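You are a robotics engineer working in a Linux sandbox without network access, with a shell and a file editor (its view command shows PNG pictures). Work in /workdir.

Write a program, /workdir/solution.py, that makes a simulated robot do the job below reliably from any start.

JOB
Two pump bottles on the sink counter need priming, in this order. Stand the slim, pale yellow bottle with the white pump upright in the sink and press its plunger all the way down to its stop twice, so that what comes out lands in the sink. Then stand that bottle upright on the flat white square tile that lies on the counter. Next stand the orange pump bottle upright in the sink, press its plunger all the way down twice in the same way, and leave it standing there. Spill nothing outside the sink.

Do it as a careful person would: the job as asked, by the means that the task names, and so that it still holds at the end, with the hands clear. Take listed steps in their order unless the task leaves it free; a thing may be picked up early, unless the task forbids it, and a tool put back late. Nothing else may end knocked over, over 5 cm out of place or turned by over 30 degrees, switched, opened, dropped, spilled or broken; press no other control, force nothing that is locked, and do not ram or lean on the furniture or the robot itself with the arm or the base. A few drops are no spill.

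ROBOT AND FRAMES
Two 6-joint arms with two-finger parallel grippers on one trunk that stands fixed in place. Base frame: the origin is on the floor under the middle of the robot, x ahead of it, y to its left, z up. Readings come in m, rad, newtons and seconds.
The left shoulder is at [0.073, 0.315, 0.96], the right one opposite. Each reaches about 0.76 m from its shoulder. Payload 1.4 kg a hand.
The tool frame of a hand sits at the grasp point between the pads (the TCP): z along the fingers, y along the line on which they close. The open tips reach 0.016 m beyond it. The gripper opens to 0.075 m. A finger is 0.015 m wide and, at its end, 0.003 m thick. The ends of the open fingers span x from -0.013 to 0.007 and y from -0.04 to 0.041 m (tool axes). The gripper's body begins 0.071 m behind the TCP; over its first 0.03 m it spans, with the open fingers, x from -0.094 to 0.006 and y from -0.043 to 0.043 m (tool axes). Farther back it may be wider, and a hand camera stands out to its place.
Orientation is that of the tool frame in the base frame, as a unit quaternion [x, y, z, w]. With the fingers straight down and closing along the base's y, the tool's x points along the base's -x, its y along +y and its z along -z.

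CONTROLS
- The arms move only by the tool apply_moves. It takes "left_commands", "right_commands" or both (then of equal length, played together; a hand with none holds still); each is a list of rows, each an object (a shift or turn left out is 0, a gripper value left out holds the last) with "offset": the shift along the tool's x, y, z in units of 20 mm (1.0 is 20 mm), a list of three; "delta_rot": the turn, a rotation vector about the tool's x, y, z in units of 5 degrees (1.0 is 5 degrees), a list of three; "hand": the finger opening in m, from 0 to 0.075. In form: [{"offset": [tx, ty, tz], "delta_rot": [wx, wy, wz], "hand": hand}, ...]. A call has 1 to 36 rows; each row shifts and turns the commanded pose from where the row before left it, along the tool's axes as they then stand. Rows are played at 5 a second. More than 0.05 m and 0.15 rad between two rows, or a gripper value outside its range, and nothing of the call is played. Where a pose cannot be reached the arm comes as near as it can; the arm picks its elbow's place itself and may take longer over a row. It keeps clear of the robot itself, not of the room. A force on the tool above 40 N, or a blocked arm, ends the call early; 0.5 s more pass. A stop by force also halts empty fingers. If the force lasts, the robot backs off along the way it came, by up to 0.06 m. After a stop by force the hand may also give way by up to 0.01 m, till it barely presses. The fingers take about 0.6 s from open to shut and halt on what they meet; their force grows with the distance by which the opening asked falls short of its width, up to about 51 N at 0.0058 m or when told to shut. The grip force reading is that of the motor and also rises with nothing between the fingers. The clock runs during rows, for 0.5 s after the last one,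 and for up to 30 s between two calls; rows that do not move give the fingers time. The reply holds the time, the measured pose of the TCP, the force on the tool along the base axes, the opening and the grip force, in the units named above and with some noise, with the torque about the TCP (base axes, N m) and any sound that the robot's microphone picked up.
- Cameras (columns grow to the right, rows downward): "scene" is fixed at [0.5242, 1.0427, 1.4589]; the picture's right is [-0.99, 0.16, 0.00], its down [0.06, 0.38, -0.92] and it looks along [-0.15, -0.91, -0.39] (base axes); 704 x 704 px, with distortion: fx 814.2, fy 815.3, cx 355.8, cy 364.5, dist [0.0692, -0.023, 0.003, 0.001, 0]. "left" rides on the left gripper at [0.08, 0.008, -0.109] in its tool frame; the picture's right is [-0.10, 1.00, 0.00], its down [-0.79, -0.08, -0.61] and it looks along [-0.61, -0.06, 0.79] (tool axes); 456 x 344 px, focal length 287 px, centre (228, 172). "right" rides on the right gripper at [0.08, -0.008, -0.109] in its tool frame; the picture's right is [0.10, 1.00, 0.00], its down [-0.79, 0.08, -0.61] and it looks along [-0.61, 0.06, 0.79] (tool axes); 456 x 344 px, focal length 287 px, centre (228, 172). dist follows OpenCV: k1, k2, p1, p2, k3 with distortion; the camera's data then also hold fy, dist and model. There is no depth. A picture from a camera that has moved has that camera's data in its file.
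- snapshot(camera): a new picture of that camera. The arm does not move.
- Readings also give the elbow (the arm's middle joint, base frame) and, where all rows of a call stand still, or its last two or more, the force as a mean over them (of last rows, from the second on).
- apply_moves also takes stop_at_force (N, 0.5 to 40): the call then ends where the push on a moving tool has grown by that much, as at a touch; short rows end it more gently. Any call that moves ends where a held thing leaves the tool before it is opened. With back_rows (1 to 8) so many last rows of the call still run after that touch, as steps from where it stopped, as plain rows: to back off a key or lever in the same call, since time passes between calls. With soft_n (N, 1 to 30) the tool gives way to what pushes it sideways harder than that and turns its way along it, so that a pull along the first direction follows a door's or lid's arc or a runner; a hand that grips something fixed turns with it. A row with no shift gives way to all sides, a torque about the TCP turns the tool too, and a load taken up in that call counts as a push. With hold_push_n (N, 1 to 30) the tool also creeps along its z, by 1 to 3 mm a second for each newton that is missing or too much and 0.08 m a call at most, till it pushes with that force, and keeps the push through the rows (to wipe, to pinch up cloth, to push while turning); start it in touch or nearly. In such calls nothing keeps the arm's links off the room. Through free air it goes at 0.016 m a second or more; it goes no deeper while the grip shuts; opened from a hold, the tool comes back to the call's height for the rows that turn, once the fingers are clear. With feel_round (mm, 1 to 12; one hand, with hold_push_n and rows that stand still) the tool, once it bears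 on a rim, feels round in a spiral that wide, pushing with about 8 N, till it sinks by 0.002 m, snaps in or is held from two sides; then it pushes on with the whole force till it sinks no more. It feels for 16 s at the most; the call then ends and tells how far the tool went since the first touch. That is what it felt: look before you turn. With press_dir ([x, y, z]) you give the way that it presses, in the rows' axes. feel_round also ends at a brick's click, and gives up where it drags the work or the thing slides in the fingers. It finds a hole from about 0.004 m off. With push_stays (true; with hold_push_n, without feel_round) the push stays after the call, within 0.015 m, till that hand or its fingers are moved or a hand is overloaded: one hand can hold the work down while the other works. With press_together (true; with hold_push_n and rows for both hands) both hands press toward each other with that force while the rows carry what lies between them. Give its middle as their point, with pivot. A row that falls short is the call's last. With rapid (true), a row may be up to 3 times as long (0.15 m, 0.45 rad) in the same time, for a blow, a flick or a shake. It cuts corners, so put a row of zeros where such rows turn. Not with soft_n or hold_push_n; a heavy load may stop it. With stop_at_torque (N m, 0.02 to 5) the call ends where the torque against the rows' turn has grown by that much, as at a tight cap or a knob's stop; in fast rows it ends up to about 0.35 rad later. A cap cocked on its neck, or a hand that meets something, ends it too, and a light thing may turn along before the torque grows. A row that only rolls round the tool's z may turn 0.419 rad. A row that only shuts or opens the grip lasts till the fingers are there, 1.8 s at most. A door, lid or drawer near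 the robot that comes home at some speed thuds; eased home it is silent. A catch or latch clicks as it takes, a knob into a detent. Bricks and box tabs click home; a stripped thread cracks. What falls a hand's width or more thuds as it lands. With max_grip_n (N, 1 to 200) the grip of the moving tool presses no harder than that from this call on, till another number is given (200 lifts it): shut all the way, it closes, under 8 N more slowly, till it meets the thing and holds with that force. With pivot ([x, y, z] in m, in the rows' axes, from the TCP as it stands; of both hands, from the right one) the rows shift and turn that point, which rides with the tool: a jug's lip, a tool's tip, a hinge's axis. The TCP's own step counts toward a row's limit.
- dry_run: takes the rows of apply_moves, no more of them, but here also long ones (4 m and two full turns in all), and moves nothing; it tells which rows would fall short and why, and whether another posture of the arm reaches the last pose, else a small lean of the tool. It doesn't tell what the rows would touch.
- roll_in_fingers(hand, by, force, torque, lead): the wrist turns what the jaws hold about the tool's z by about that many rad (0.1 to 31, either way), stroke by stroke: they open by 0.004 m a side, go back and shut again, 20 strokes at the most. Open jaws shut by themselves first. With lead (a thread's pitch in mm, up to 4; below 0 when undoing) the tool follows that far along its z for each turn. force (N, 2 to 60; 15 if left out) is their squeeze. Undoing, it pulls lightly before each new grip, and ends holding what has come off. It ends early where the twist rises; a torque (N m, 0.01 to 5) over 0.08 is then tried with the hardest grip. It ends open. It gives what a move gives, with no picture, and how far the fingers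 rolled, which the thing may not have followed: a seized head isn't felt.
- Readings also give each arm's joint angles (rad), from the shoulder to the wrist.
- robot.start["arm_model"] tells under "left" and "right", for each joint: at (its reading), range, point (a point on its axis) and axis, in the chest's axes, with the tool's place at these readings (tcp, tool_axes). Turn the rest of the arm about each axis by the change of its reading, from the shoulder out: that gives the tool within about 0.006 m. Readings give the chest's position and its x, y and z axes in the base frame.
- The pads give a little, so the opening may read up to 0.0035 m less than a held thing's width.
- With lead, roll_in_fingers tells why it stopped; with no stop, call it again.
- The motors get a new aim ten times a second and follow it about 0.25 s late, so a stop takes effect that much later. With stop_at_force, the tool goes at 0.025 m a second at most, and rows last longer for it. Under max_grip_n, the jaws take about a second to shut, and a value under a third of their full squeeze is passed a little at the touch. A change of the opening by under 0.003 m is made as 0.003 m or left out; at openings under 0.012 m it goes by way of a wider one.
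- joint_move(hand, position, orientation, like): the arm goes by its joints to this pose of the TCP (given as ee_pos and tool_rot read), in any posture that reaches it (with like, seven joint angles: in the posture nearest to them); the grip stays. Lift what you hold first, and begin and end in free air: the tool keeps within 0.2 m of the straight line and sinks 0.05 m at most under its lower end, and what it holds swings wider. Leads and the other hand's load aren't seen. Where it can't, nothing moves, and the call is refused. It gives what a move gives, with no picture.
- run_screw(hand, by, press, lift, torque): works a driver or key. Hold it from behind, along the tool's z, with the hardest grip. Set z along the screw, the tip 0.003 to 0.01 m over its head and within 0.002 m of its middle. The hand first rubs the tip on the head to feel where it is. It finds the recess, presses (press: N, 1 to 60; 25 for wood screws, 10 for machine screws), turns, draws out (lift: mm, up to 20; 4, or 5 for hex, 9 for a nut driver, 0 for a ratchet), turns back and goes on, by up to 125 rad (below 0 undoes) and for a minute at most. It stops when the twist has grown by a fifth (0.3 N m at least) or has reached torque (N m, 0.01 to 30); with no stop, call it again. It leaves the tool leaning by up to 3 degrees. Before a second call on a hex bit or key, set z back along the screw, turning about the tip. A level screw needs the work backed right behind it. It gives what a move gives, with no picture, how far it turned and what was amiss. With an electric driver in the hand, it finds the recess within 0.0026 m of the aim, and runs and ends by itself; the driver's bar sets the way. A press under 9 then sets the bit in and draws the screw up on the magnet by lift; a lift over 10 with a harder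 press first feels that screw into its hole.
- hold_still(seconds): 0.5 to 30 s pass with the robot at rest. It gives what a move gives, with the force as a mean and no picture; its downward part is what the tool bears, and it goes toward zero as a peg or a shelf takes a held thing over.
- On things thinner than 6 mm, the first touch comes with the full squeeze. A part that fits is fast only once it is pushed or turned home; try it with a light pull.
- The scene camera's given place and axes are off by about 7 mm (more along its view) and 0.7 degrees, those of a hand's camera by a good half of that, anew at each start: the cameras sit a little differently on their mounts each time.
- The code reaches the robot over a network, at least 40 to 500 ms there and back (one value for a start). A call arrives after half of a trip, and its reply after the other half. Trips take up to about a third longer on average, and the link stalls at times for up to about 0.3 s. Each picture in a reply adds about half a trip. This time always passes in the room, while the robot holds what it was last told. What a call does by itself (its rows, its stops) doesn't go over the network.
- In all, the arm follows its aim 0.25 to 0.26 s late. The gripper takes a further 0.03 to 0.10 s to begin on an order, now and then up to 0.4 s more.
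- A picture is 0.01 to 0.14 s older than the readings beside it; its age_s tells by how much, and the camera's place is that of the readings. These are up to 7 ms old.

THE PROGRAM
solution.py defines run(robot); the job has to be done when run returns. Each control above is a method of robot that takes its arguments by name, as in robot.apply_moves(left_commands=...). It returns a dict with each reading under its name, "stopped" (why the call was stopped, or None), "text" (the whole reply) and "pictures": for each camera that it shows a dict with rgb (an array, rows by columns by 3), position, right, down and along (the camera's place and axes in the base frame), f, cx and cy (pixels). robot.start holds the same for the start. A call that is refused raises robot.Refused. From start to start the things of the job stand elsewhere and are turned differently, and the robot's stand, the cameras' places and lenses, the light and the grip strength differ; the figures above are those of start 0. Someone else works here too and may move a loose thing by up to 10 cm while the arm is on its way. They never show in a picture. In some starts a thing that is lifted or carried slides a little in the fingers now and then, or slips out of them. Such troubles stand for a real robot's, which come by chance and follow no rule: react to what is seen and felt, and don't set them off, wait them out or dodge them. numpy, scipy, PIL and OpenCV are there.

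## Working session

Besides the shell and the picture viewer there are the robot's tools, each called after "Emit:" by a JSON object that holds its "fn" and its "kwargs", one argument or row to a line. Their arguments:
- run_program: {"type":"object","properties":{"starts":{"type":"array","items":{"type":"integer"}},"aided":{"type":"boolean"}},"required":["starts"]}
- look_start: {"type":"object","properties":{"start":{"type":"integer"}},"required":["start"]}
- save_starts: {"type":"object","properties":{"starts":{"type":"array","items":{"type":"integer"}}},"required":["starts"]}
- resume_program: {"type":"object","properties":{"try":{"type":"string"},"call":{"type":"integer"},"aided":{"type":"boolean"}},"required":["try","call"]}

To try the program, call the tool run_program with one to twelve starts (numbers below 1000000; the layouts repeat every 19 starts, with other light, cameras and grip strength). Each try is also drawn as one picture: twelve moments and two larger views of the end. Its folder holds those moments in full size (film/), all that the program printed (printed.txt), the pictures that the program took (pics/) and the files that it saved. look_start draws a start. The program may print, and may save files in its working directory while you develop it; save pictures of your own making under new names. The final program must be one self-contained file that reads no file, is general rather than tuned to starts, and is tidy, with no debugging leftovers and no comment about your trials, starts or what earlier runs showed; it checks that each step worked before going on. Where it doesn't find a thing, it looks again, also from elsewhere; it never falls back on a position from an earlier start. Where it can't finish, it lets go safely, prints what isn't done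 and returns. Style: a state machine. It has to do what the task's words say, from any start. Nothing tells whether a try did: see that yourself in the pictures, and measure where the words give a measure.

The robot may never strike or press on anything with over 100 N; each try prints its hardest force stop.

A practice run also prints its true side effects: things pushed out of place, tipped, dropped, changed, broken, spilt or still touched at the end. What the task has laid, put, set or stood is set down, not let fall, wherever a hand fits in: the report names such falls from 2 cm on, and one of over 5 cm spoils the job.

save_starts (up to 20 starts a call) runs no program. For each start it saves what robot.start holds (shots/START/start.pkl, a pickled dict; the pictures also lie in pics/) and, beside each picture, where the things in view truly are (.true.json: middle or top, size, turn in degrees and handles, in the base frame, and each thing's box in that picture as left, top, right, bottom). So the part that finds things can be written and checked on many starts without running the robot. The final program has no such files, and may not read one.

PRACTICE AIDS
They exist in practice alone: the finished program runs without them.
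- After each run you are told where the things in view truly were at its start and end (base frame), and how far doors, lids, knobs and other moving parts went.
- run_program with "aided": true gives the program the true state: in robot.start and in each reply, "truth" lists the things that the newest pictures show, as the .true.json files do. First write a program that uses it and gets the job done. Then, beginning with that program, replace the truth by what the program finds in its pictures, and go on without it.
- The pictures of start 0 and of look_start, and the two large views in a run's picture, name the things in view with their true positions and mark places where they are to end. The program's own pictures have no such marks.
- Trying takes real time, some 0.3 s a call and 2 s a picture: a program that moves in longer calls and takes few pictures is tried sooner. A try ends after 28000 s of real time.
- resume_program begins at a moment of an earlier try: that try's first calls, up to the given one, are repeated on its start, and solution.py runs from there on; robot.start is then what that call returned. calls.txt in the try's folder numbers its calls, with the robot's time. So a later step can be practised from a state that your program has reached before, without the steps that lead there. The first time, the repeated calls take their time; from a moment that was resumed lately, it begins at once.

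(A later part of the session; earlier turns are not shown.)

Emit:
{"fn": "run_program", "kwargs": {
  "starts": [19,24,53,55],
  "aided": true
}}

```text
start 19: the program crashed; ended at 300 s after 180 calls; force stops 0; side effects: none; picture: runs/010_start19/film.png
truly, at the start (base frame, m): cleanser bottle middle [0.459, 0.51, 0.966], turned -68.0 degrees; cleanser bottle pump middle [0.457, 0.509, 1.079], slid to -0.0 (shut 0.0, open 0.013); white swatch tile middle [0.492, -0.261, 0.884], turned -127.0 degrees; shower oil bottle middle [0.49, -0.043, 0.969], turned 42.0 degrees; shower oil bottle pump middle [0.491, -0.044, 1.084], slid to -0.0 (shut 0.0, open 0.013); toothbrush middle [0.53, -0.48, 0.889], turned 0.0 degrees; dental drawer middle [0.608, -0.36, 0.747], slid to 0.0 (shut 0.0, open 0.366); measuring beaker middle [0.66, -0.126, 0.935], turned -90.0 degrees; white electric toothbrush middle [0.7, -0.39, 0.994], turned -90.0 degrees; rolled face cloth middle [0.558, -0.63, 0.899]; soap drawer middle [0.608, 0.635, 0.747], slid to 0.0 (shut 0.0, open 0.366); bath thermometer key middle [0.628, 0.694, 1.027], slid to -0.0 (shut 0.0, open 0.003); bath thermometer middle [0.64, 0.694, 0.98], turned -90.0 degrees; toothbrush charger middle [0.82, -0.39, 0.902], turned -90.0 degrees; aroma diffuser key middle [0.735, -0.574, 0.905], slid to -0.0 (shut 0.0, open 0.003)
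truly, at the end (base frame, m): cleanser bottle middle [0.486, -0.255, 0.974], turned -161.0 degrees; cleanser bottle pump middle [0.485, -0.253, 1.087], slid to -0.0 (shut 0.0, open 0.013); white swatch tile middle [0.492, -0.261, 0.884], turned -128.0 degrees; shower oil bottle middle [0.49, -0.043, 0.969], turned 42.0 degrees; shower oil bottle pump middle [0.491, -0.044, 1.084], slid to -0.0 (shut 0.0, open 0.013)
truly, parts that move: cleanser bottle pump slides from 0 (shut) to 13 (open) mm: -0 at the start, -0 to 13 on the way, -0 at the end; shower oil bottle pump slides from 0 (shut) to 13 (open) mm: -0 at the start, -0 to -0 on the way, -0 at the end; dental drawer slides from 0 (shut) to 366 (open) mm: 0 at the start, 0 to 0 on the way, 0 at the end; soap drawer slides from 0 (shut) to 366 (open) mm: 0 at the start, 0 to 0 on the way, 0 at the end; bath thermometer key slides from 0 (shut) to 3 (open) mm: -0 at the start, -0 to -0 on the way, -0 at the end; aroma diffuser key slides from 0 (shut) to 3 (open) mm: -0 at the start, -0 to -0 on the way, -0 at the end; sensor soap dispenser switch turns from 0 (shut) to 56 (open) degrees: -0 at the start, -0 to -0 on the way, -0 at the end; wax warmer heat dial turns from 0 (shut) to 180 (open) degrees: 0 at the start, 0 to 0 on the way, 0 at the end
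10.0N 6.1 [-0.  0.]; 17.0N 12.4 [4. 1.]; 10.0N 9.9 [0. 1.]; 12.3N 8.8 [3. 1.]; 16.6N 12.4 [4. 1.]; CARRY: the left arm was stopped: stopped in row 4 (left hand): the held thing left the tool; the commanded pose is now the measured one
Traceback (most recent call last):
  File "solution.py", line 1280, in run
    try: _run(_Proxy(robot))
         ~~~~^^^^^^^^^^^^^^^
  File "solution.py", line 1251, in run
    Job(robot).run()
    ~~~~~~~~~~~~~~^^
  File "solution.py", line 821, in run
    state = steps[state]()
  File "solution.py", line 848, in look
    self.find_things(views)
    ~~~~~~~~~~~~~~~~^^^^^^^
  File "solution.py", line 1104, in find_things
    views = self.left.sweep(attempt) + self.right.sweep(attempt)
            ~~~~~~~~~~~~~~~^^^^^^^^^
  File "solution.py", line 713, in sweep
    return [self.look_toward(self.outward * (angle - 8 * (attempt % 3)) * DEG, 0.04 * (attempt % 3))
            ~~~~~~~~~~~~~~~~^^^^^^^^^^^^^^^^^^^^^^^^^^^^^^^^^^^^^^^^^^^^^^^^^^^^^^^^^^^^^^^^^^^^^^^^
  File "solution.py", line 708, in look_toward
    self.park(bearing, raised)
    ~~~~~~~~~^^^^^^^^^^^^^^^^^
  File "solution.py", line 705, in park
    self.move(*[self.lookout(angle, raised) for angle in np.linspace(self.bearing(self.pos), bearing, 4)])
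    ~~~~~~~~~^^^^^^^^^^^^^^^^^^^^^^^^^^^^^^^^^^^^^^^^^^^^^^^^^^^^^^^^^^^^^^^^^^^^^^^^^^^^^^^^^^^^^^^^^^^^^
  File "solution.py", line 655, in move
    self.play(poses)
    ~~~~~~~~~^^^^^^^
  File "solution.py", line 626, in play
    self.reading = self.robot.apply_moves(**{self.side + "_commands": rows[first:first + 36]})
                   ~~~~~~~~~~~~~~~~~~~~~~^^^^^^^^^^^^^^^^^^^^^^^^^^^^^^^^^^^^^^^^^^^^^^^^^^^^^
  File "solution.py", line 1272, in call
    r=getattr(s._r,name)(**kw);s._note(r)
Refused: row 2 steps farther than a row can; nothing moved

start 24: the program crashed; ended at 226 s after 150 calls; force stops 0; side effects: none; picture: runs/010_start24/film.png
truly, at the start (base frame, m): cleanser bottle middle [0.636, 0.273, 0.966], turned -72.0 degrees; care sink top [0.695, -0.01, 0.724], turned -90.0 degrees; cleanser bottle pump middle [0.634, 0.272, 1.079], slid to -0.0 (shut 0.0, open 0.013); white swatch tile middle [0.583, -0.47, 0.884], turned 26.0 degrees; shower oil bottle middle [0.484, -0.157, 0.969], turned 60.0 degrees; shower oil bottle pump middle [0.486, -0.158, 1.084], slid to -0.0 (shut 0.0, open 0.013); nail brush middle [0.536, 0.4, 0.893], turned -75.0 degrees; measuring beaker middle [0.636, -0.34, 0.935], turned -90.0 degrees; thermometer stand middle [0.616, 0.48, 0.925], turned -90.0 degrees; bath thermometer middle [0.616, 0.48, 0.98], turned -90.0 degrees; soap drawer middle [0.608, 0.485, 0.747], slid to 0.0 (shut 0.0, open 0.366); dental drawer middle [0.608, -0.51, 0.747], slid to 0.0 (shut 0.0, open 0.366); toothbrush middle [0.53, -0.63, 0.889], turned 0.0 degrees; white electric toothbrush middle [0.7, -0.54, 0.994], turned -90.0 degrees; sensor soap dispenser middle [0.786, 0.36, 0.977], turned -90.0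 degrees
truly, at the end (base frame, m): cleanser bottle middle [0.577, -0.468, 0.974], turned -135.0 degrees; care sink top [0.695, -0.01, 0.724], turned -90.0 degrees; cleanser bottle pump middle [0.576, -0.466, 1.087], slid to -0.0 (shut 0.0, open 0.013); white swatch tile middle [0.583, -0.47, 0.884], turned 26.0 degrees; shower oil bottle middle [0.484, -0.157, 0.969], turned 60.0 degrees; shower oil bottle pump middle [0.486, -0.158, 1.084], slid to -0.0 (shut 0.0, open 0.013)
truly, parts that move: cleanser bottle pump slides from 0 (shut) to 13 (open) mm: -0 at the start, -0 to 13 on the way, -0 at the end; shower oil bottle pump slides from 0 (shut) to 13 (open) mm: -0 at the start, -0 to -0 on the way, -0 at the end; soap drawer slides from 0 (shut) to 366 (open) mm: 0 at the start, 0 to 0 on the way, 0 at the end; dental drawer slides from 0 (shut) to 366 (open) mm: 0 at the start, 0 to 0 on the way, 0 at the end; bath thermometer key slides from 0 (shut) to 3 (open) mm: -0 at the start, -0 to -0 on the way, -0 at the end; sensor soap dispenser switch turns from 0 (shut) to 56 (open) degrees: -0 at the start, -0 to -0 on the way, -0 at the end; swan neck tap heat knob turns from 0 (shut) to 90 (open) degrees: 0 at the start, 0 to 0 on the way, 0 at the end; swan neck tap lever turns from 0 (shut) to 60 (open) degrees: 0 at the start, 0 to 0 on the way, 0 at the end
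10.0N 7.0 [ 2. -1.]; 16.2N 12.9 [ 4. -2.]; 10.0N 7.6 [ 1. -0.]; 15.2N 12.6 [ 1. -0.]; Traceback (most recent call last):
  File "<frozen runpy>", line 203, in _run_module_as_main
  File "<frozen runpy>", line 88, in _run_code
  File "solution.py", line 1280, in run
    try: _run(_Proxy(robot))
         ~~~~^^^^^^^^^^^^^^^
  File "solution.py", line 1251, in run
    Job(robot).run()
    ~~~~~~~~~~~~~~^^
  File "solution.py", line 821, in run
    state = steps[state]()
  File "solution.py", line 848, in look
    self.find_things(views)
    ~~~~~~~~~~~~~~~~^^^^^^^
  File "solution.py", line 1104, in find_things
    views = self.left.sweep(attempt) + self.right.sweep(attempt)
            ~~~~~~~~~~~~~~~^^^^^^^^^
  File "solution.py", line 713, in sweep
    return [self.look_toward(self.outward * (angle - 8 * (attempt % 3)) * DEG, 0.04 * (attempt % 3))
            ~~~~~~~~~~~~~~~~^^^^^^^^^^^^^^^^^^^^^^^^^^^^^^^^^^^^^^^^^^^^^^^^^^^^^^^^^^^^^^^^^^^^^^^^
  File "solution.py", line 708, in look_toward
    self.park(bearing, raised)
    ~~~~~~~~~^^^^^^^^^^^^^^^^^
  File "solution.py", line 705, in park
    self.move(*[self.lookout(angle, raised) for angle in np.linspace(self.bearing(self.pos), bearing, 4)])
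    ~~~~~~~~~^^^^^^^^^^^^^^^^^^^^^^^^^^^^^^^^^^^^^^^^^^^^^^^^^^^^^^^^^^^^^^^^^^^^^^^^^^^^^^^^^^^^^^^^^^^^^
  File "solution.py", line 655, in move
    self.play(poses)
    ~~~~~~~~~^^^^^^^
  File "solution.py", line 626, in play
    self.reading = self.robot.apply_moves(**{self.side + "_commands": rows[first:first + 36]})
                   ~~~~~~~~~~~~~~~~~~~~~~^^^^^^^^^^^^^^^^^^^^^^^^^^^^^^^^^^^^^^^^^^^^^^^^^^^^^
  File "solution.py", line 1272, in call
    r=getattr(s._r,name)(**kw);s._note(r)
           ~~~~~~~~~~~~^^
Refused: row 2 steps farther than a row can; nothing moved

start 53: the program crashed; ended at 203 s after 152 calls; force stops 0; side effects: none; picture: runs/010_start53/film.png
truly, at the start (base frame, m): cleanser bottle middle [0.444, 0.497, 0.966], turned -114.0 degrees; care sink top [0.645, 0.04, 0.724], turned -90.0 degrees; cleanser bottle pump middle [0.442, 0.498, 1.079], slid to -0.0 (shut 0.0, open 0.013); white swatch tile middle [0.46, -0.288, 0.884], turned 168.0 degrees; shower oil bottle middle [0.443, -0.082, 0.969], turned -32.0 degrees; shower oil bottle pump middle [0.442, -0.084, 1.084], slid to -0.0 (shut 0.0, open 0.013); nail brush middle [0.51, 0.512, 0.893], turned -75.0 degrees; soap drawer middle [0.558, 0.535, 0.747], slid to 0.0 (shut 0.0, open 0.366); wax pot middle [0.52, 0.77, 0.925], turned -90.0 degrees; measuring beaker middle [0.61, -0.228, 0.935], turned -90.0 degrees; dental drawer middle [0.558, -0.46, 0.747], slid to 0.0 (shut 0.0, open 0.366); toothbrush middle [0.48, -0.58, 0.889], turned 0.0 degrees; bath thermometer key middle [0.578, 0.592, 1.027], slid to -0.0 (shut 0.0, open 0.003); bath thermometer middle [0.59, 0.592, 0.98], turned -90.0 degrees; white electric toothbrush middle [0.65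, -0.49, 0.994], turned -90.0 degrees
truly, at the end (base frame, m): cleanser bottle middle [0.44, -0.278, 0.974], turned 168.0 degrees; care sink top [0.645, 0.04, 0.724], turned -90.0 degrees; cleanser bottle pump middle [0.44, -0.276, 1.087], slid to -0.0 (shut 0.0, open 0.013); white swatch tile middle [0.46, -0.288, 0.884], turned 168.0 degrees; shower oil bottle middle [0.443, -0.082, 0.969], turned -32.0 degrees; shower oil bottle pump middle [0.442, -0.084, 1.084], slid to -0.0 (shut 0.0, open 0.013); measuring beaker middle [0.61, -0.228, 0.935], turned -90.0 degrees
truly, parts that move: cleanser bottle pump slides from 0 (shut) to 13 (open) mm: -0 at the start, -0 to 13 on the way, -0 at the end; shower oil bottle pump slides from 0 (shut) to 13 (open) mm: -0 at the start, -0 to -0 on the way, -0 at the end; soap drawer slides from 0 (shut) to 366 (open) mm: 0 at the start, 0 to 0 on the way, 0 at the end; dental drawer slides from 0 (shut) to 366 (open) mm: 0 at the start, 0 to 0 on the way, 0 at the end; bath thermometer key slides from 0 (shut) to 3 (open) mm: -0 at the start, -0 to -0 on the way, -0 at the end; wax warmer heat dial turns from 0 (shut) to 180 (open) degrees: 0 at the start, 0 to 0 on the way, 0 at the end; wax warmer lid turns from 0 (shut) to 100 (open) degrees: -0 at the start, -0 to -0 on the way, -0 at the end; sensor soap dispenser switch turns from 0 (shut) to 56 (open) degrees: -0 at the start, -0 to -0 on the way, -0 at the end
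10.0N 7.5 [0. 0.]; 15.4N 12.5 [3. 1.]; 10.0N 7.1 [-1.  0.]; 16.0N 12.7 [4. 0.]; Traceback (most recent call last):
  File "<frozen runpy>", line 203, in _run_module_as_main
  File "<frozen runpy>", line 88, in _run_code
  File "solution.py", line 1280, in run
    try: _run(_Proxy(robot))
         ~~~~^^^^^^^^^^^^^^^
  File "solution.py", line 1251, in run
    Job(robot).run()
    ~~~~~~~~~~~~~~^^
  File "solution.py", line 821, in run
    state = steps[state]()
  File "solution.py", line 848, in look
    self.find_things(views)
    ~~~~~~~~~~~~~~~~^^^^^^^
  File "solution.py", line 1104, in find_things
    views = self.left.sweep(attempt) + self.right.sweep(attempt)
            ~~~~~~~~~~~~~~~^^^^^^^^^
  File "solution.py", line 713, in sweep
    return [self.look_toward(self.outward * (angle - 8 * (attempt % 3)) * DEG, 0.04 * (attempt % 3))
            ~~~~~~~~~~~~~~~~^^^^^^^^^^^^^^^^^^^^^^^^^^^^^^^^^^^^^^^^^^^^^^^^^^^^^^^^^^^^^^^^^^^^^^^^
  File "solution.py", line 708, in look_toward
    self.park(bearing, raised)
    ~~~~~~~~~^^^^^^^^^^^^^^^^^
  File "solution.py", line 705, in park
    self.move(*[self.lookout(angle, raised) for angle in np.linspace(self.bearing(self.pos), bearing, 4)])
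    ~~~~~~~~~^^^^^^^^^^^^^^^^^^^^^^^^^^^^^^^^^^^^^^^^^^^^^^^^^^^^^^^^^^^^^^^^^^^^^^^^^^^^^^^^^^^^^^^^^^^^^
  File "solution.py", line 655, in move
    self.play(poses)
    ~~~~~~~~~^^^^^^^
  File "solution.py", line 626, in play
    self.reading = self.robot.apply_moves(**{self.side + "_commands": rows[first:first + 36]})
                   ~~~~~~~~~~~~~~~~~~~~~~^^^^^^^^^^^^^^^^^^^^^^^^^^^^^^^^^^^^^^^^^^^^^^^^^^^^^
  File "solution.py", line 1272, in call
    r=getattr(s._r,name)(**kw);s._note(r)
           ~~~~~~~~~~~~^^
Refused: row 2 steps farther than a row can; nothing moved

start 55: the program ran to its end; ended at 313 s after 227 calls; force stops 0; side effects: none; picture: runs/010_start55/film.png
truly, at the start (base frame, m): cleanser bottle middle [0.447, 0.132, 0.966], turned 95.0 degrees; care sink top [0.645, -0.01, 0.724], turned -90.0 degrees; cleanser bottle pump middle [0.449, 0.132, 1.079], slid to -0.0 (shut 0.0, open 0.013); white swatch tile middle [0.54, -0.437, 0.884], turned 13.0 degrees; shower oil bottle middle [0.442, -0.176, 0.969], turned -108.0 degrees; shower oil bottle pump middle [0.44, -0.175, 1.084], slid to -0.0 (shut 0.0, open 0.013); nail brush middle [0.51, 0.428, 0.893], turned -75.0 degrees; measuring beaker middle [0.61, -0.312, 0.935], turned -90.0 degrees; soap drawer middle [0.558, 0.485, 0.747], slid to 0.0 (shut 0.0, open 0.366); dental drawer middle [0.558, -0.51, 0.747], slid to 0.0 (shut 0.0, open 0.366); toothbrush middle [0.48, -0.63, 0.889], turned 0.0 degrees; white electric toothbrush middle [0.65, -0.54, 0.994], turned -90.0 degrees
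truly, at the end (base frame, m): cleanser bottle middle [0.533, -0.422, 0.975], turned 39.0 degrees; care sink top [0.645, -0.01, 0.724], turned -90.0 degrees; cleanser bottle pump middle [0.534, -0.423, 1.087], slid to -0.0 (shut 0.0, open 0.013); white swatch tile middle [0.54, -0.437, 0.884], turned 13.0 degrees; shower oil bottle middle [0.551, -0.144, 0.813], turned -113.0 degrees; shower oil bottle pump middle [0.549, -0.143, 0.928], slid to -0.0 (shut 0.0, open 0.013); nail brush middle [0.51, 0.428, 0.893], turned -75.0 degrees; measuring beaker middle [0.61, -0.312, 0.935], turned -90.0 degrees; toothbrush middle [0.48, -0.63, 0.889], turned 0.0 degrees
truly, parts that move: cleanser bottle pump slides from 0 (shut) to 13 (open) mm: -0 at the start, -0 to 13 on the way, -0 at the end; shower oil bottle pump slides from 0 (shut) to 13 (open) mm: -0 at the start, -0 to 13 on the way, -0 at the end; soap drawer slides from 0 (shut) to 366 (open) mm: 0 at the start, 0 to 0 on the way, 0 at the end; dental drawer slides from 0 (shut) to 366 (open) mm: 0 at the start, 0 to 0 on the way, 0 at the end; bath thermometer key slides from 0 (shut) to 3 (open) mm: -0 at the start, -0 to -0 on the way, -0 at the end; sensor soap dispenser switch turns from 0 (shut) to 56 (open) degrees: -0 at the start, -0 to -0 on the way, -0 at the end; swan neck tap heat knob turns from 0 (shut) to 90 (open) degrees: 0 at the start, 0 to 0 on the way, 0 at the end; swan neck tap lever turns from 0 (shut) to 60 (open) degrees: 0 at the start, 0 to 0 on the way, 0 at the end
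10.0N 7.5 [-1.  1.]; 15.4N 12.4 [3. 1.]; PUMP: the pale yellow bottle does not stand where it was
10.0N 7.7 [3. 2.]; 15.1N 12.3 [4. 1.]; 10.0N 8.9 [-0. -2.]; 13.4N 12.0 [-0. -2.]; 10.0N 8.1 [-2. -1.]; 14.5N 12.5 [ 1. -1.];
```

```bash
cd /workdir && ls && wc -l src/*.py dev/*.py && cat src/10_base.py src/20_view.py
```

```text
dev
pics
runs
shots
solution.py
src
start0
v
  100 src/10_base.py
  148 src/20_view.py
  205 src/22_bottles.py
   69 src/24_counter.py
  158 src/30_arm.py
   54 src/35_hand.py
  517 src/40_job.py
   41 dev/ds.py
    7 dev/ed.py
   27 dev/fake.py
   30 dev/harness.py
   17 dev/lg.py
   82 dev/lib0.py
    1 dev/model0.py
   11 dev/pics.py
   20 dev/reach.py
   49 dev/sim.py
    6 dev/survey_only.py
   17 dev/tb.py
   11 dev/tc.py
   20 dev/tf.py
    8 dev/tg.py
   18 dev/to.py
   13 dev/to2.py
   13 dev/tp.py
   11 dev/tr.py
   11 dev/truth_eyes.py
   16 dev/ts.py
   20 dev/tshape.py
    6 dev/tt.py
   39 dev/vw.py
 1745 total
"""Prime two pump bottles in the sink and stand the first one on the tile.

A state machine (Job) drives two soft arms (Arm). Everything is located with
the hand cameras (View), by fitting the things' shapes to the pictures.
Lengths are in m, angles in rad and forces in N, in the base frame.
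"""
from copy import copy
from dataclasses import dataclass
from enum import Enum, auto
from functools import cached_property
from typing import Callable

import cv2
import numpy as np
from scipy.spatial.transform import Rotation

UP = np.array([0.0, 0.0, 1.0])
DEG = np.pi / 180

# Dimensions of the furniture.
COUNTER_Z = 0.88
COUNTER_THICKNESS = 0.03
SINK_Z = 0.724
SINK_HALF = np.array([0.162, 0.225])    # the opening in the counter
LEDGE_WIDTH = 0.093                     # the counter in front of the opening
SINK_TO_WALL = 0.295
TILE_HALF = 0.05
TILE_Z = COUNTER_Z + 0.008

# Dimensions of a pump, from the top of its collar.
COLLAR_RADIUS = 0.0137
COLLAR_HEIGHT = 0.0176
STEM_RADIUS = 0.0038
HEAD_RADIUS = 0.0117
HEAD_HEIGHT = 0.032
STROKE = 0.013
GRIP_DEPTH = 0.006

# The hands.
OPEN = 0.075
FINGERTIP = np.array([0.005, 0.0, 0.016])   # lowest point of the tilted fingers
TIP_THICKNESS = 0.0042
FINGER = np.array([[0.005, 0.0, 0.016], [0.005, 0.003, 0.016], [-0.008, 0.0, 0.016],
                   [-0.005, 0.026, -0.055], [-0.005, 0.004, -0.06], [-0.07, 0.004, -0.06]])
PALM = np.array([[x, y, -0.055] for x in (-0.002, -0.09) for y in (-0.12, 0.12)])
JOINT_STIFFNESS = np.array([80.0, 80.0, 80.0, 10.0, 10.0, 10.0])    # N m / rad
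ELBOW_STRAIGHTEST = 0.55

FAINT_EDGE = 0.02   # contrast at which an edge counts by half


class Trouble(Exception):
    """A step did not work."""


@dataclass(eq=False)
class Bottle:
    name: str
    radius: float
    height: float               # from the foot to the top of the collar
    weight: float
    colour: Callable            # how much a pixel's tints look like it, from 0 to 1
    foot: np.ndarray = None     # where it was last seen standing
    strokes: int = 0            # full strokes pumped so far

    @property
    def grip_height(self):
        return self.height - GRIP_DEPTH


# ---------------------------------------------------------------- geometry

def unit(v):
    return v / np.linalg.norm(v, axis=-1, keepdims=True)


def turn(vector):
    return Rotation.from_rotvec(vector).as_matrix()


def turn_vector(matrix):
    return Rotation.from_matrix(matrix).as_rotvec()


def ahead(heading):
    return np.array([np.cos(heading), np.sin(heading), 0.0])


def hand_axes(heading, tilt):
    """Tool axes with the fingers tilted from straight down toward a heading."""
    return turn(heading * UP) @ turn([0.0, np.pi - tilt, 0.0])


def is_sunk(foot):
    return foot[2] < COUNTER_Z - 0.08


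def flat_distance(a, b):
    return np.hypot(a[0] - b[0], a[1] - b[1])

# ---------------------------------------------------------------- pictures

class View:
    """A hand camera's picture, with the readings that go with it."""

    def __init__(self, picture, pos, rot, opening):
        self.rgb = picture["rgb"].astype(np.float32)
        self.focal = picture["f"]
        self.centre = np.array([picture["cx"], picture["cy"]]) - 0.5
        self.read_pos, self.read_rot, self.opening = pos, rot, opening
        self.seat = rot.T @ (np.array(picture["position"]) - pos)
        self.seat_axes = rot.T @ turn(turn_vector(np.c_[picture["right"], picture["down"], picture["along"]]))
        self.correct(np.eye(3), np.zeros(3), np.zeros(3))

    def correct(self, skew, offset, mount):
        """Place the camera, given the errors of the tool's readings and of the camera's mount."""
        self.tcp, self.tool = self.read_pos + offset, self.read_rot @ skew
        self.position = self.tcp + self.tool @ (self.seat + mount)
        self.axes = self.tool @ self.seat_axes
        self.free = np.ones(self.rgb.shape[:2], np.float32)     # not hidden by the hand
        for part in (*fingers(FINGER, self.opening), PALM):
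            outline = self.project(self.tcp + part @ self.tool.T)
            cv2.fillConvexPoly(self.free, cv2.convexHull(outline.round().astype(np.int32)), 0.0)
        self.free = cv2.erode(self.free, np.ones((5, 5)), borderValue=0.0)
        return self

    def into(self, sink):
        """This view without the part where the ledge hides the inside of the sink."""
        view = copy(self)
        rim = np.array([sink[0] - SINK_HALF[0], 0.0, COUNTER_Z - 0.003]) - self.position
        rays = self.rays(np.dstack(np.indices(self.free.shape)[::-1])) @ self.tool.T
        view.free = self.free * (rays[..., 2] * rim[0] > rays[..., 0] * rim[2])
        return view

    def project(self, points):
        local = (points - self.position) @ self.axes
        return self.centre + self.focal * local[..., :2] / np.maximum(local[..., 2:], 0.005)

    def rays(self, pixels):
        """Directions of pixels in the tool's axes."""
        flat = (pixels - self.centre) / self.focal
        return unit(np.concatenate([flat, np.ones_like(flat[..., :1])], axis=-1)) @ self.seat_axes.T

    @cached_property
    def tints(self):
        """Redness and yellowness of each pixel, relative to the picture's whites."""
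        logs = np.log(blur(self.rgb, 1.0) + 12)
        tints = logs[..., :2] - logs[..., 1:]
        palest = logs.min(axis=2)
        return np.moveaxis(tints - np.median(tints[palest >= np.percentile(palest, 80)], axis=0), 2, 0)

    @cached_property
    def shades(self):
        """Brightness and two colour differences, in which edges are sought."""
        return blur(self.rgb, 0.7) @ np.float32([[0.3, 1.2, 0.8], [0.5, -1.2, 0.8], [0.2, 0.0, -1.6]])

    @cached_property
    def grain(self):
        """Each pixel's edge as a vector at twice its angle, of a length from 0 to 1."""
        down, right = np.gradient(self.shades, axis=(0, 1)) / (self.shades[..., :1] + 40)
        doubled = np.dstack([(down ** 2 - right ** 2).sum(axis=2), (-2 * down * right).sum(axis=2)])
        contrast = np.sqrt((down ** 2 + right ** 2).sum(axis=2)) + 1e-6
        return doubled * (self.free / (contrast * (contrast + FAINT_EDGE)))[..., None]

    def trace(self, points, tangents):
        pixels = self.project(points)
        return pixels, unit(self.project(points + 1e-4 * tangents) - pixels)

    def edge_match(self, points, tangents):
        """How well the picture's edges follow an outline, point by point."""
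        pixels, along = self.trace(points, tangents)
        grain, (u, v) = sample(self.grain, pixels), np.moveaxis(along, -1, 0)
        return grain[..., 0] * (u * u - v * v) + grain[..., 1] * 2 * u * v

    def edge_profiles(self, points, tangents, offsets):
        """The normals of an outline in the picture, and the contrast across it at some offsets."""
        pixels, along = self.trace(points, tangents)
        normals = along[..., ::-1] * [1, -1]
        grid = pixels[..., None, :] + offsets[:, None] * normals[..., None, :]
        before, after = (np.mean([sample(self.shades, grid + (side * normals + slide * along)[..., None, :])
                                  for slide in (-1.5, 0.0, 1.5)], axis=0) for side in (-0.7, 0.7))
        level = (before + after)[..., 0].mean(axis=-1, keepdims=True) / 2 + 40
        return normals, np.linalg.norm(after - before, axis=-1) / level * (sample(self.free, grid) > 0.99)

    @cached_property
    def lines(self):
        """Straight edges: the normals of their planes through the camera, and their lengths."""
        grey = 255 * (self.rgb.mean(axis=2) / 255) ** 0.6
        found = cv2.createLineSegmentDetector().detect(grey.astype(np.uint8))[0]
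        ends = np.zeros((1, 2, 2)) if found is None else found.reshape(-1, 2, 2)
        lengths = np.linalg.norm(ends[:, 0] - ends[:, 1], axis=1)
        clear = sample(cv2.erode(self.free, np.ones((13, 13))), ends.mean(axis=1)) > 0.5
        keep = clear & (lengths > 18)
        rays = self.rays(ends[keep])
        return unit(np.cross(rays[:, 0], rays[:, 1])), lengths[keep]


def fingers(points, opening):
    """Points of one finger, repeated for both, in the tool's axes."""
    return np.array([(points + [0.0, opening / 2, 0.0]) * [1, side, 1] for side in (-1, 1)])


def sample(image, pixels):
    """An image's values at pixels in an array of any shape; 0 outside it."""
    grid = pixels.reshape(len(pixels), -1, 2).astype(np.float32)
    return cv2.remap(image, grid, None, cv2.INTER_LINEAR).reshape(pixels.shape[:-1] + image.shape[2:])


def blur(image, sigma):
    return cv2.GaussianBlur(image, (0, 0), sigma)


def measure_mount(views):
    """The camera's offset on the hand, from the dark fingertips in front of the bright counter."""
    view = views[0]
    brightest = np.max([each.rgb.mean(axis=2) for each in views], axis=0)
    window = np.stack(np.meshgrid(np.arange(-36, 36, 0.25), np.arange(-30, 50, 0.25)), axis=-1)
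    normal, target = np.zeros((3, 3)), np.zeros(3)
    for tip in fingers(FINGERTIP + [0.0, TIP_THICKNESS / 2, 0.0], view.opening):
        pixels = view.project(view.tcp + view.tool @ tip) + window
        patch = sample(brightest, pixels)
        dark = patch < (np.percentile(patch, 5) + np.percentile(patch, 75)) / 2
        _, labels, stats, _ = cv2.connectedComponentsWithStats(dark.astype(np.uint8))
        finger = pixels[labels == 1 + np.argmax(stats[1:, cv2.CC_STAT_AREA])]
        end = finger[:, 1].min()
        ray = view.rays(np.array([finger[finger[:, 1] < end + 1.5, 0].mean(), end]))
        across = np.eye(3) - np.outer(ray, ray)
        normal += across
        target += across @ (tip - view.seat)
    mount = np.linalg.solve(normal, target)
    return mount if np.linalg.norm(mount) < 0.03 else None


def measure_skew(views, skew, spreads=(8, 6, 4, 3, 2, 1.5, 1, 1, 0.7, 0.7, 0.5, 0.5)):
    """The tool's true axes in the read ones: those that make the room's edges square."""
    normals = np.vstack([view.lines[0] for view in views])
    trust = np.concatenate([np.minimum(view.lines[1], 150) ** 1.5 for view in views])
    room = np.concatenate([np.repeat(view.read_rot[None], len(view.lines[1]), axis=0) for view in views])
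    for spread in spreads:
        turned = normals @ skew.T
        errors = np.einsum("nij,nj->ni", room, turned)
        nearest = np.arange(len(errors)), np.abs(errors).argmin(axis=1)
        slopes = np.cross(turned, room[nearest])
        weighted = slopes.T * trust / (1 + (errors[nearest] / (spread * DEG)) ** 2) ** 2
        skew = turn(-np.linalg.solve(weighted @ slopes + 100 * np.eye(3), weighted @ errors[nearest])) @ skew
    return skew
```

```bash
cd /workdir && cat src/22_bottles.py src/24_counter.py
```

```text
# ----------------------------------------------------------------- bottles

LAST = []  #DEV
NEAR, SKYLINE = "near", "skyline"
STEM_SHAPE = [(0.014, STEM_RADIUS, 0.006, STEM_RADIUS)], []
HEAD_SHAPE = ([(0.0312, 0.009, 0.0288, 0.0112), (0.0272, HEAD_RADIUS, 0.0228, HEAD_RADIUS)],
              [(HEAD_HEIGHT, 0.0089, SKYLINE), (0.0218, HEAD_RADIUS, NEAR)])


@dataclass
class Sighting:
    foot: np.ndarray
    axis: np.ndarray
    edges: float    # how well the outline fits, from 0 to 1
    hue: float      # how well the colour fits, from 0 to 1
    extent: int     # points of the outline in view

    def is_sure(self):
        return self.edges > 0.52 and self.hue > 0.6 and self.extent > (85 if is_sunk(self.foot) else 150)


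def ramp(value, low, high):
    return np.clip((value - low) / (high - low), 0.0, 1.0)


def pale_yellow(red, yellow):
    return ramp(np.minimum(yellow - 1.5 * red, yellow + 2 * red), 0.025, 0.085) * ramp(yellow, 0.6, 0.45)


def orange(red, yellow):
    return ramp(red, 0.08, 0.2) * ramp(yellow, 0.2, 0.5)


def best_on_grid(score, centre, spans, steps, rounds=3):
    """The best-scoring point about a centre and its score, on ever finer grids."""
    spans, steps = np.array(spans, float), np.array(steps, float)
    for _ in range(rounds):
        ticks = [np.arange(-count, count + 1) for count in np.round(spans / steps)]
        grid = centre + np.stack(np.meshgrid(*ticks), axis=-1).reshape(-1, len(steps)) * steps
        scores = np.concatenate([score(part) for part in np.array_split(grid, 1 + len(grid) // 2000)])
        nearness = -1e-4 * np.linalg.norm((grid - centre) / steps, axis=1)
        centre, spans, steps = grid[np.argmax(scores + nearness)], steps * (spans > 0), steps / 3
    return centre, scores.max()


def colour_match(view, bottle, axis=UP, length=None):
    """A score for places of the foot: the bottle's colour inside its outline, and not around it."""
    colour = np.dstack([bottle.colour(*view.tints) * view.free, view.free]).astype(np.float32)
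    top, radius = bottle.height, bottle.radius
    rows = np.linspace(top - 0.032, top - (length or top - 0.008), 7)
    patches = [(0.6, [(side * radius, 0.0, row) for side in (-0.88, -0.55, 0.55, 0.88) for row in rows]),
               (0.4, [(side, COLLAR_RADIUS, top - COLLAR_HEIGHT - down)
                      for side in (-0.007, 0.0, 0.007) for down in (0.002, 0.006)]),
               (-0.35, [(side * radius, 0.0, row) for side in (1.12, 1.4) for row in rows]),
               (-0.35, [(side * radius, 0.0, row) for side in (-1.12, -1.4) for row in rows]),
               (-0.5, [(side, COLLAR_RADIUS, top - COLLAR_HEIGHT + up)
                       for side in (-0.007, 0.0, 0.007) for up in (0.002, 0.008)]),
               (-0.15, [(side * radius, radius, -0.006) for side in (-0.5, 0.0, 0.5)])]

    def score(feet):
        side = unit(np.cross(feet - view.position, axis))
        frames = np.stack([side, np.cross(side, axis), np.broadcast_to(axis, side.shape)], axis=1)
        total = 0.0
        for weight, patch in patches:
            coloured, seen = sample(colour, view.project(feet[:, None] + np.array(patch) @ frames)).mean(axis=1).T
            total = total + weight * coloured / np.maximum(seen, 0.3)
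        return total
    return score


def body_shape(bottle):
    """Walls, each from a height and radius to another, and rims, each a height, radius and side."""
    full, foot = bottle.radius, -bottle.height
    return ([(-0.002, COLLAR_RADIUS, -0.017, COLLAR_RADIUS), (-0.023, 0.001 + 0.71 * full, -0.029, 0.92 * full),
             (-0.031, 0.94 * full, -0.041, full), (-0.043, full, foot + 0.006, full + 0.0002)],
            [(0.0, COLLAR_RADIUS - 0.001, SKYLINE), (-COLLAR_HEIGHT, COLLAR_RADIUS, NEAR),
             (foot + 0.001, 0.92 * full, NEAR)])


def outline(shape, top, axis, eye):
    """Points and tangents of the edges that a round shape shows to an eye."""
    walls, rims = shape
    side = unit(np.cross(top - eye, axis))
    frame = np.array([np.cross(side, axis), side, axis])
    distance, _, eye_height = frame @ (eye - top)
    points, tangents = [], []
    for high, high_radius, low, low_radius in walls:
        slope = (high_radius - low_radius) / (high - low)
        for height in np.arange(high, low - 1e-6, -0.002):
            radius = low_radius + slope * (height - low)
            cos = np.clip((radius - slope * (height - eye_height)) / distance, -1.0, 1.0)
            for sin in np.sqrt(1 - cos ** 2) * np.array([-1, 1]):
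                points.append([radius * cos, radius * sin, height])
                tangents.append([slope * cos, slope * sin, 1.0])
    for height, radius, shown in rims:
        middle = np.pi if shown == SKYLINE and eye_height > height else 0.0
        for angle in middle + np.arcsin(np.linspace(-0.85, 0.85, 14)):
            points.append([radius * np.cos(angle), radius * np.sin(angle), height])
            tangents.append([-np.sin(angle), np.cos(angle), 0.0])
    return top + np.array(points) @ frame, np.array(tangents) @ frame


def bottle_outline(bottle, top, axis, eye, pressed):
    shapes = [body_shape(bottle)] if pressed else [body_shape(bottle), STEM_SHAPE, HEAD_SHAPE]
    return map(np.vstack, zip(*(outline(shape, top, axis, eye) for shape in shapes)))


def nearest_edges(view, points, tangents, reach):
    """For each point of an outline: its normal, the offset of the likeliest edge and a weight."""
    offsets = np.arange(-3 * reach - 1, 3 * reach + 1.1, 0.25)
    normals, contrast = view.edge_profiles(points, tangents, offsets)
    middle = contrast[:, 1:-1]
    peaks = (middle > contrast[:, :-2]) & (middle >= contrast[:, 2:]) & (contrast[:, :-2] * contrast[:, 2:] > 0)
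    strength = middle / (middle + FAINT_EDGE)
    weights = peaks * strength / (1 + (offsets[1:-1] / reach) ** 2)
    best = np.argmax(weights * np.sqrt(middle), axis=1)
    return normals, offsets[1:-1][best], weights[np.arange(len(best)), best]


def fit_outline(view, bottle, foot, axis, sway, pressed):
    """Snap a bottle's outline to the picture's edges. Gives foot, axis and how well each point fits."""
    top, lean = foot + bottle.height * axis, np.zeros(3)
    prior = np.diag(np.r_[np.full(3, 0.02), np.full(3, sway)] ** -2.0)
    for reach in (2, 2, 1.5, 1, 1, 1):
        points, tangents = bottle_outline(bottle, top, turn(lean) @ axis, view.position, pressed)
        normals, offsets, weights = nearest_edges(view, points, tangents, reach)
        pixels = view.project(points)
        slopes = np.einsum("nij,nj->ni", view.project(points[:, None] + 1e-5 * np.eye(3)) - pixels[:, None], normals)
        slopes = np.hstack([slopes, np.cross(points - top, slopes)]) / 1e-5
        weighted = slopes.T * weights ** 2
        step = np.linalg.solve(weighted @ slopes + prior, weighted @ offsets - prior[:, 3:] @ lean)
        top, lean = top + step[:3], lean + step[3:]
    axis = turn(lean) @ axis
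    return top - bottle.height * axis, axis, weights[sample(view.free, pixels) > 0.5]


def search_outline(view, bottle, foot, axis, sway, pressed, prior):
    """Slide a bottle's outline over the picture near a place. Gives the best score, foot and axis."""
    top = foot + bottle.height * axis
    sight = top - view.position
    side = unit(np.cross(sight, axis))
    pixel = np.linalg.norm(sight) / view.focal
    shifts = np.array([sight, pixel * side, pixel * unit(np.cross(side, sight))])
    points, tangents = bottle_outline(bottle, top, axis, view.position, pressed)
    seen = sample(view.free, view.project(points)) > 0.5
    points, tangents = points[seen], tangents[seen]
    leaning = np.outer((points - top) @ axis, side)
    if len(points) < 40:
        return -np.inf, foot, axis

    def score(moves):
        shift = moves[:, :3] @ shifts
        edges = view.edge_match(points + shift[:, None] + moves[:, 3:, None] * leaning, tangents)
        return edges.mean(axis=1) + prior(foot + shift)

    move, best = best_on_grid(score, np.zeros(4), [0.21, 12, 12, 3 * sway], [0.035, 2, 2, 2 * DEG], rounds=2)
    axis = unit(axis + move[3] * side)
    return best, top + move[:3] @ shifts - bottle.height * axis, axis


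def locate_bottle(view, bottle, expected, axis=UP, within=0.018, sway=0.3 * DEG, pressed=False):
    """A sighting of a bottle whose foot is expected about there, or None."""
    colour = colour_match(view, bottle, axis, 0.045 if is_sunk(expected) else 0.09)
    coloured, _ = best_on_grid(colour, expected, [within, within, min(within, 0.03)], [0.006] * 3, rounds=1)
    sight = unit(expected + bottle.height * axis - view.position)

    def prior(feet):
        return 0.2 * colour(feet) - 0.03 * ((feet - expected) @ sight / within) ** 2

    best, foot, axis = max((search_outline(view, bottle, start, axis, sway, pressed, prior)
                            for start in (expected, coloured)), key=lambda found: found[0])
    if best < 0.2:
        return None
    foot, axis, edges = fit_outline(view, bottle, foot, axis, sway, pressed)
    hue = colour_match(view, bottle, axis, 0.045)(foot[None])[0]
    LAST[:] = foot, axis, edges.mean(), hue, len(edges)  #DEV
    return Sighting(foot, axis, edges.mean(), hue, len(edges)) if edges.mean() > 0.38 and hue > 0.45 else None


def find_bottle(views, bottle, sink):
    """The best sighting of a bottle that stands anywhere on the counter or in the sink, or None."""
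    front = sink[0] - SINK_HALF[0] - LEDGE_WIDTH
    spots = np.dstack(np.meshgrid(front + np.arange(0.0, 0.42, 0.014), np.arange(-0.75, 0.75, 0.007), COUNTER_Z))
    inside = np.all(np.abs(spots[..., :2] - sink) < SINK_HALF - 0.015, axis=-1)
    searches = [(view, spots[~inside], None) for view in views]
    searches += [(view.into(sink), spots[inside] + (SINK_Z - COUNTER_Z) * UP, 0.045) for view in views]
    sightings = []
    for view, feet, length in searches:
        scores = colour_match(view, bottle, UP, length)(feet)
        for _ in range(2):
            foot = feet[np.argmax(scores)]
            seen = locate_bottle(view, bottle, foot) if scores.max() > 0.3 else None
            if seen and seen.is_sure() and abs(seen.foot[2] - foot[2]) < 0.025:
                sightings.append(seen)
            scores[np.linalg.norm(feet - foot, axis=1) < 0.06] = 0.0
    return max(sightings, key=lambda seen: seen.edges * seen.hue * seen.extent, default=None)


def plunger_travel(view, bottle, seen):
    """How far the pump's head is pushed down."""
    points, tangents = outline(HEAD_SHAPE, seen.foot + bottle.height * seen.axis, seen.axis, view.position)
    travels = np.arange(-0.001, STROKE + 0.0015, 0.0001)
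    return travels[np.argmax(view.edge_match(points - travels[:, None, None] * seen.axis, tangents).mean(axis=1))]


# ------------------------------------------------------------ sink and tile

def find_counter(views):
    """The x of the sink's middle and the counter's z, from where the pale counter ends. Or None."""
    front, under = -SINK_HALF[0] - LEDGE_WIDTH, -COUNTER_THICKNESS
    pairs = np.array([pair for y in np.linspace(-0.3, 0.3, 25) for gap in (0.002, 0.006)
                      for pair in ([(front, y, under + gap), (front, y, under - gap)],
                                   [(SINK_TO_WALL - 3 * gap, y, 0.0), (SINK_TO_WALL, y, gap)])])

    def score(places):
        found = seen = 0.0
        for view in views:
            pixels = view.project(pairs + places[:, None, None])
            light, free = sample(view.shades, pixels)[..., 0] + 12, sample(view.free, pixels).min(axis=2)
            found = found + (free * (light[..., 0] - light[..., 1]) / light.sum(axis=2)).mean(axis=1)
            seen = seen + free.mean(axis=1)
        return found / (seen + 0.1)

    guess = np.array([0.7, views[0].position[1], COUNTER_Z])
    (x, _, z), contrast = best_on_grid(score, guess, [0.18, 0.0, 0.03], [0.004] * 3, rounds=2)
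    return (x, z) if contrast > 0.2 else None


def find_sink(views, x):
    """The middle of the sink, from its rim, or None."""
    deep, wide = SINK_HALF
    ends = [(along * deep, side * wide, z, 1, 0, 0) for side in (-1, 1)
            for z in (0.0, -COUNTER_THICKNESS) for along in np.linspace(-1, 1, 24)]
    sides = [(side * deep, along * wide, z, 0, 1, 0)
             for side, z in ((-1, 0.0), (1, 0.0), (1, -COUNTER_THICKNESS)) for along in np.linspace(-1, 1, 24)]
    points, tangents = np.hsplit(np.array(ends + sides), 2)
    places = np.dstack(np.meshgrid(x + np.arange(-0.012, 0.013, 0.004), np.arange(-0.36, 0.36, 0.003), COUNTER_Z))
    scores = np.mean([view.edge_match(points + places[:, :, None], tangents).mean(axis=2).max(axis=1)
                      for view in views], axis=0)
    scores = blur(scores, 3.0).ravel()
    return np.array([x, places[np.argmax(scores), 0, 1]]) if scores.max() > 0.04 else None


def tile_in_view(view, sink, near):
    """The score and middle of the likeliest plain square that is whiter than the counter on all sides."""
    step = 0.003
    corner = np.array([sink[0] - SINK_HALF[0] - LEDGE_WIDTH, -0.8, TILE_Z - 0.003])
    ground = corner + step * np.dstack(np.meshgrid(np.arange(130), np.arange(533), 0))
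    pixels = view.project(ground)
    slopes = np.dstack(np.gradient(blur(sample(np.log(view.rgb[..., 2] + 12), pixels), 1.0))[::-1])
    slopes /= np.linalg.norm(slopes, axis=-1, keepdims=True) + 0.008
    slopes[cv2.erode(sample(view.free, pixels), np.ones((5, 5))) < 0.5] = 0.0
    slopes[np.all(np.abs(ground[..., :2] - sink) < SINK_HALF, axis=-1)] = 0.0

    def score(poses):
        angles = poses[:, 2:] + np.arange(4) * np.pi / 2
        outward = np.stack([np.cos(angles), np.sin(angles)], axis=-1)[:, :, None]
        square = TILE_HALF * (outward + outward[..., ::-1] * [-1, 1] * np.linspace(-0.85, 0.85, 7)[:, None])
        border, inside = (sample(slopes, (poses[:, None, None, :2] + size * square - corner[:2]) / step)
                          for size in (1.0, 0.6))
        sides = np.sort(-(border * outward).sum(axis=-1).mean(axis=2))
        return sides @ [0.25, 0.35, 0.25, 0.15] - np.linalg.norm(inside, axis=-1).mean(axis=(1, 2)) / 2

    centre, spans = ([corner[0] + 0.19, view.position[1]], [0.16, 0.45]) if near is None else (near[:2], [0.12, 0.12])
    pose, best = best_on_grid(score, np.r_[centre, 0.0], [*spans, 45 * DEG], [0.005, 0.005, 9 * DEG])
    return best, np.r_[pose[:2], TILE_Z]


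def find_tile(views, sink, near=None):
    """The middle of the tile's top, or None."""
    score, tile = max((tile_in_view(view, sink, near) for view in views), key=lambda found: found[0])
    return tile if score > 0.45 else None
```

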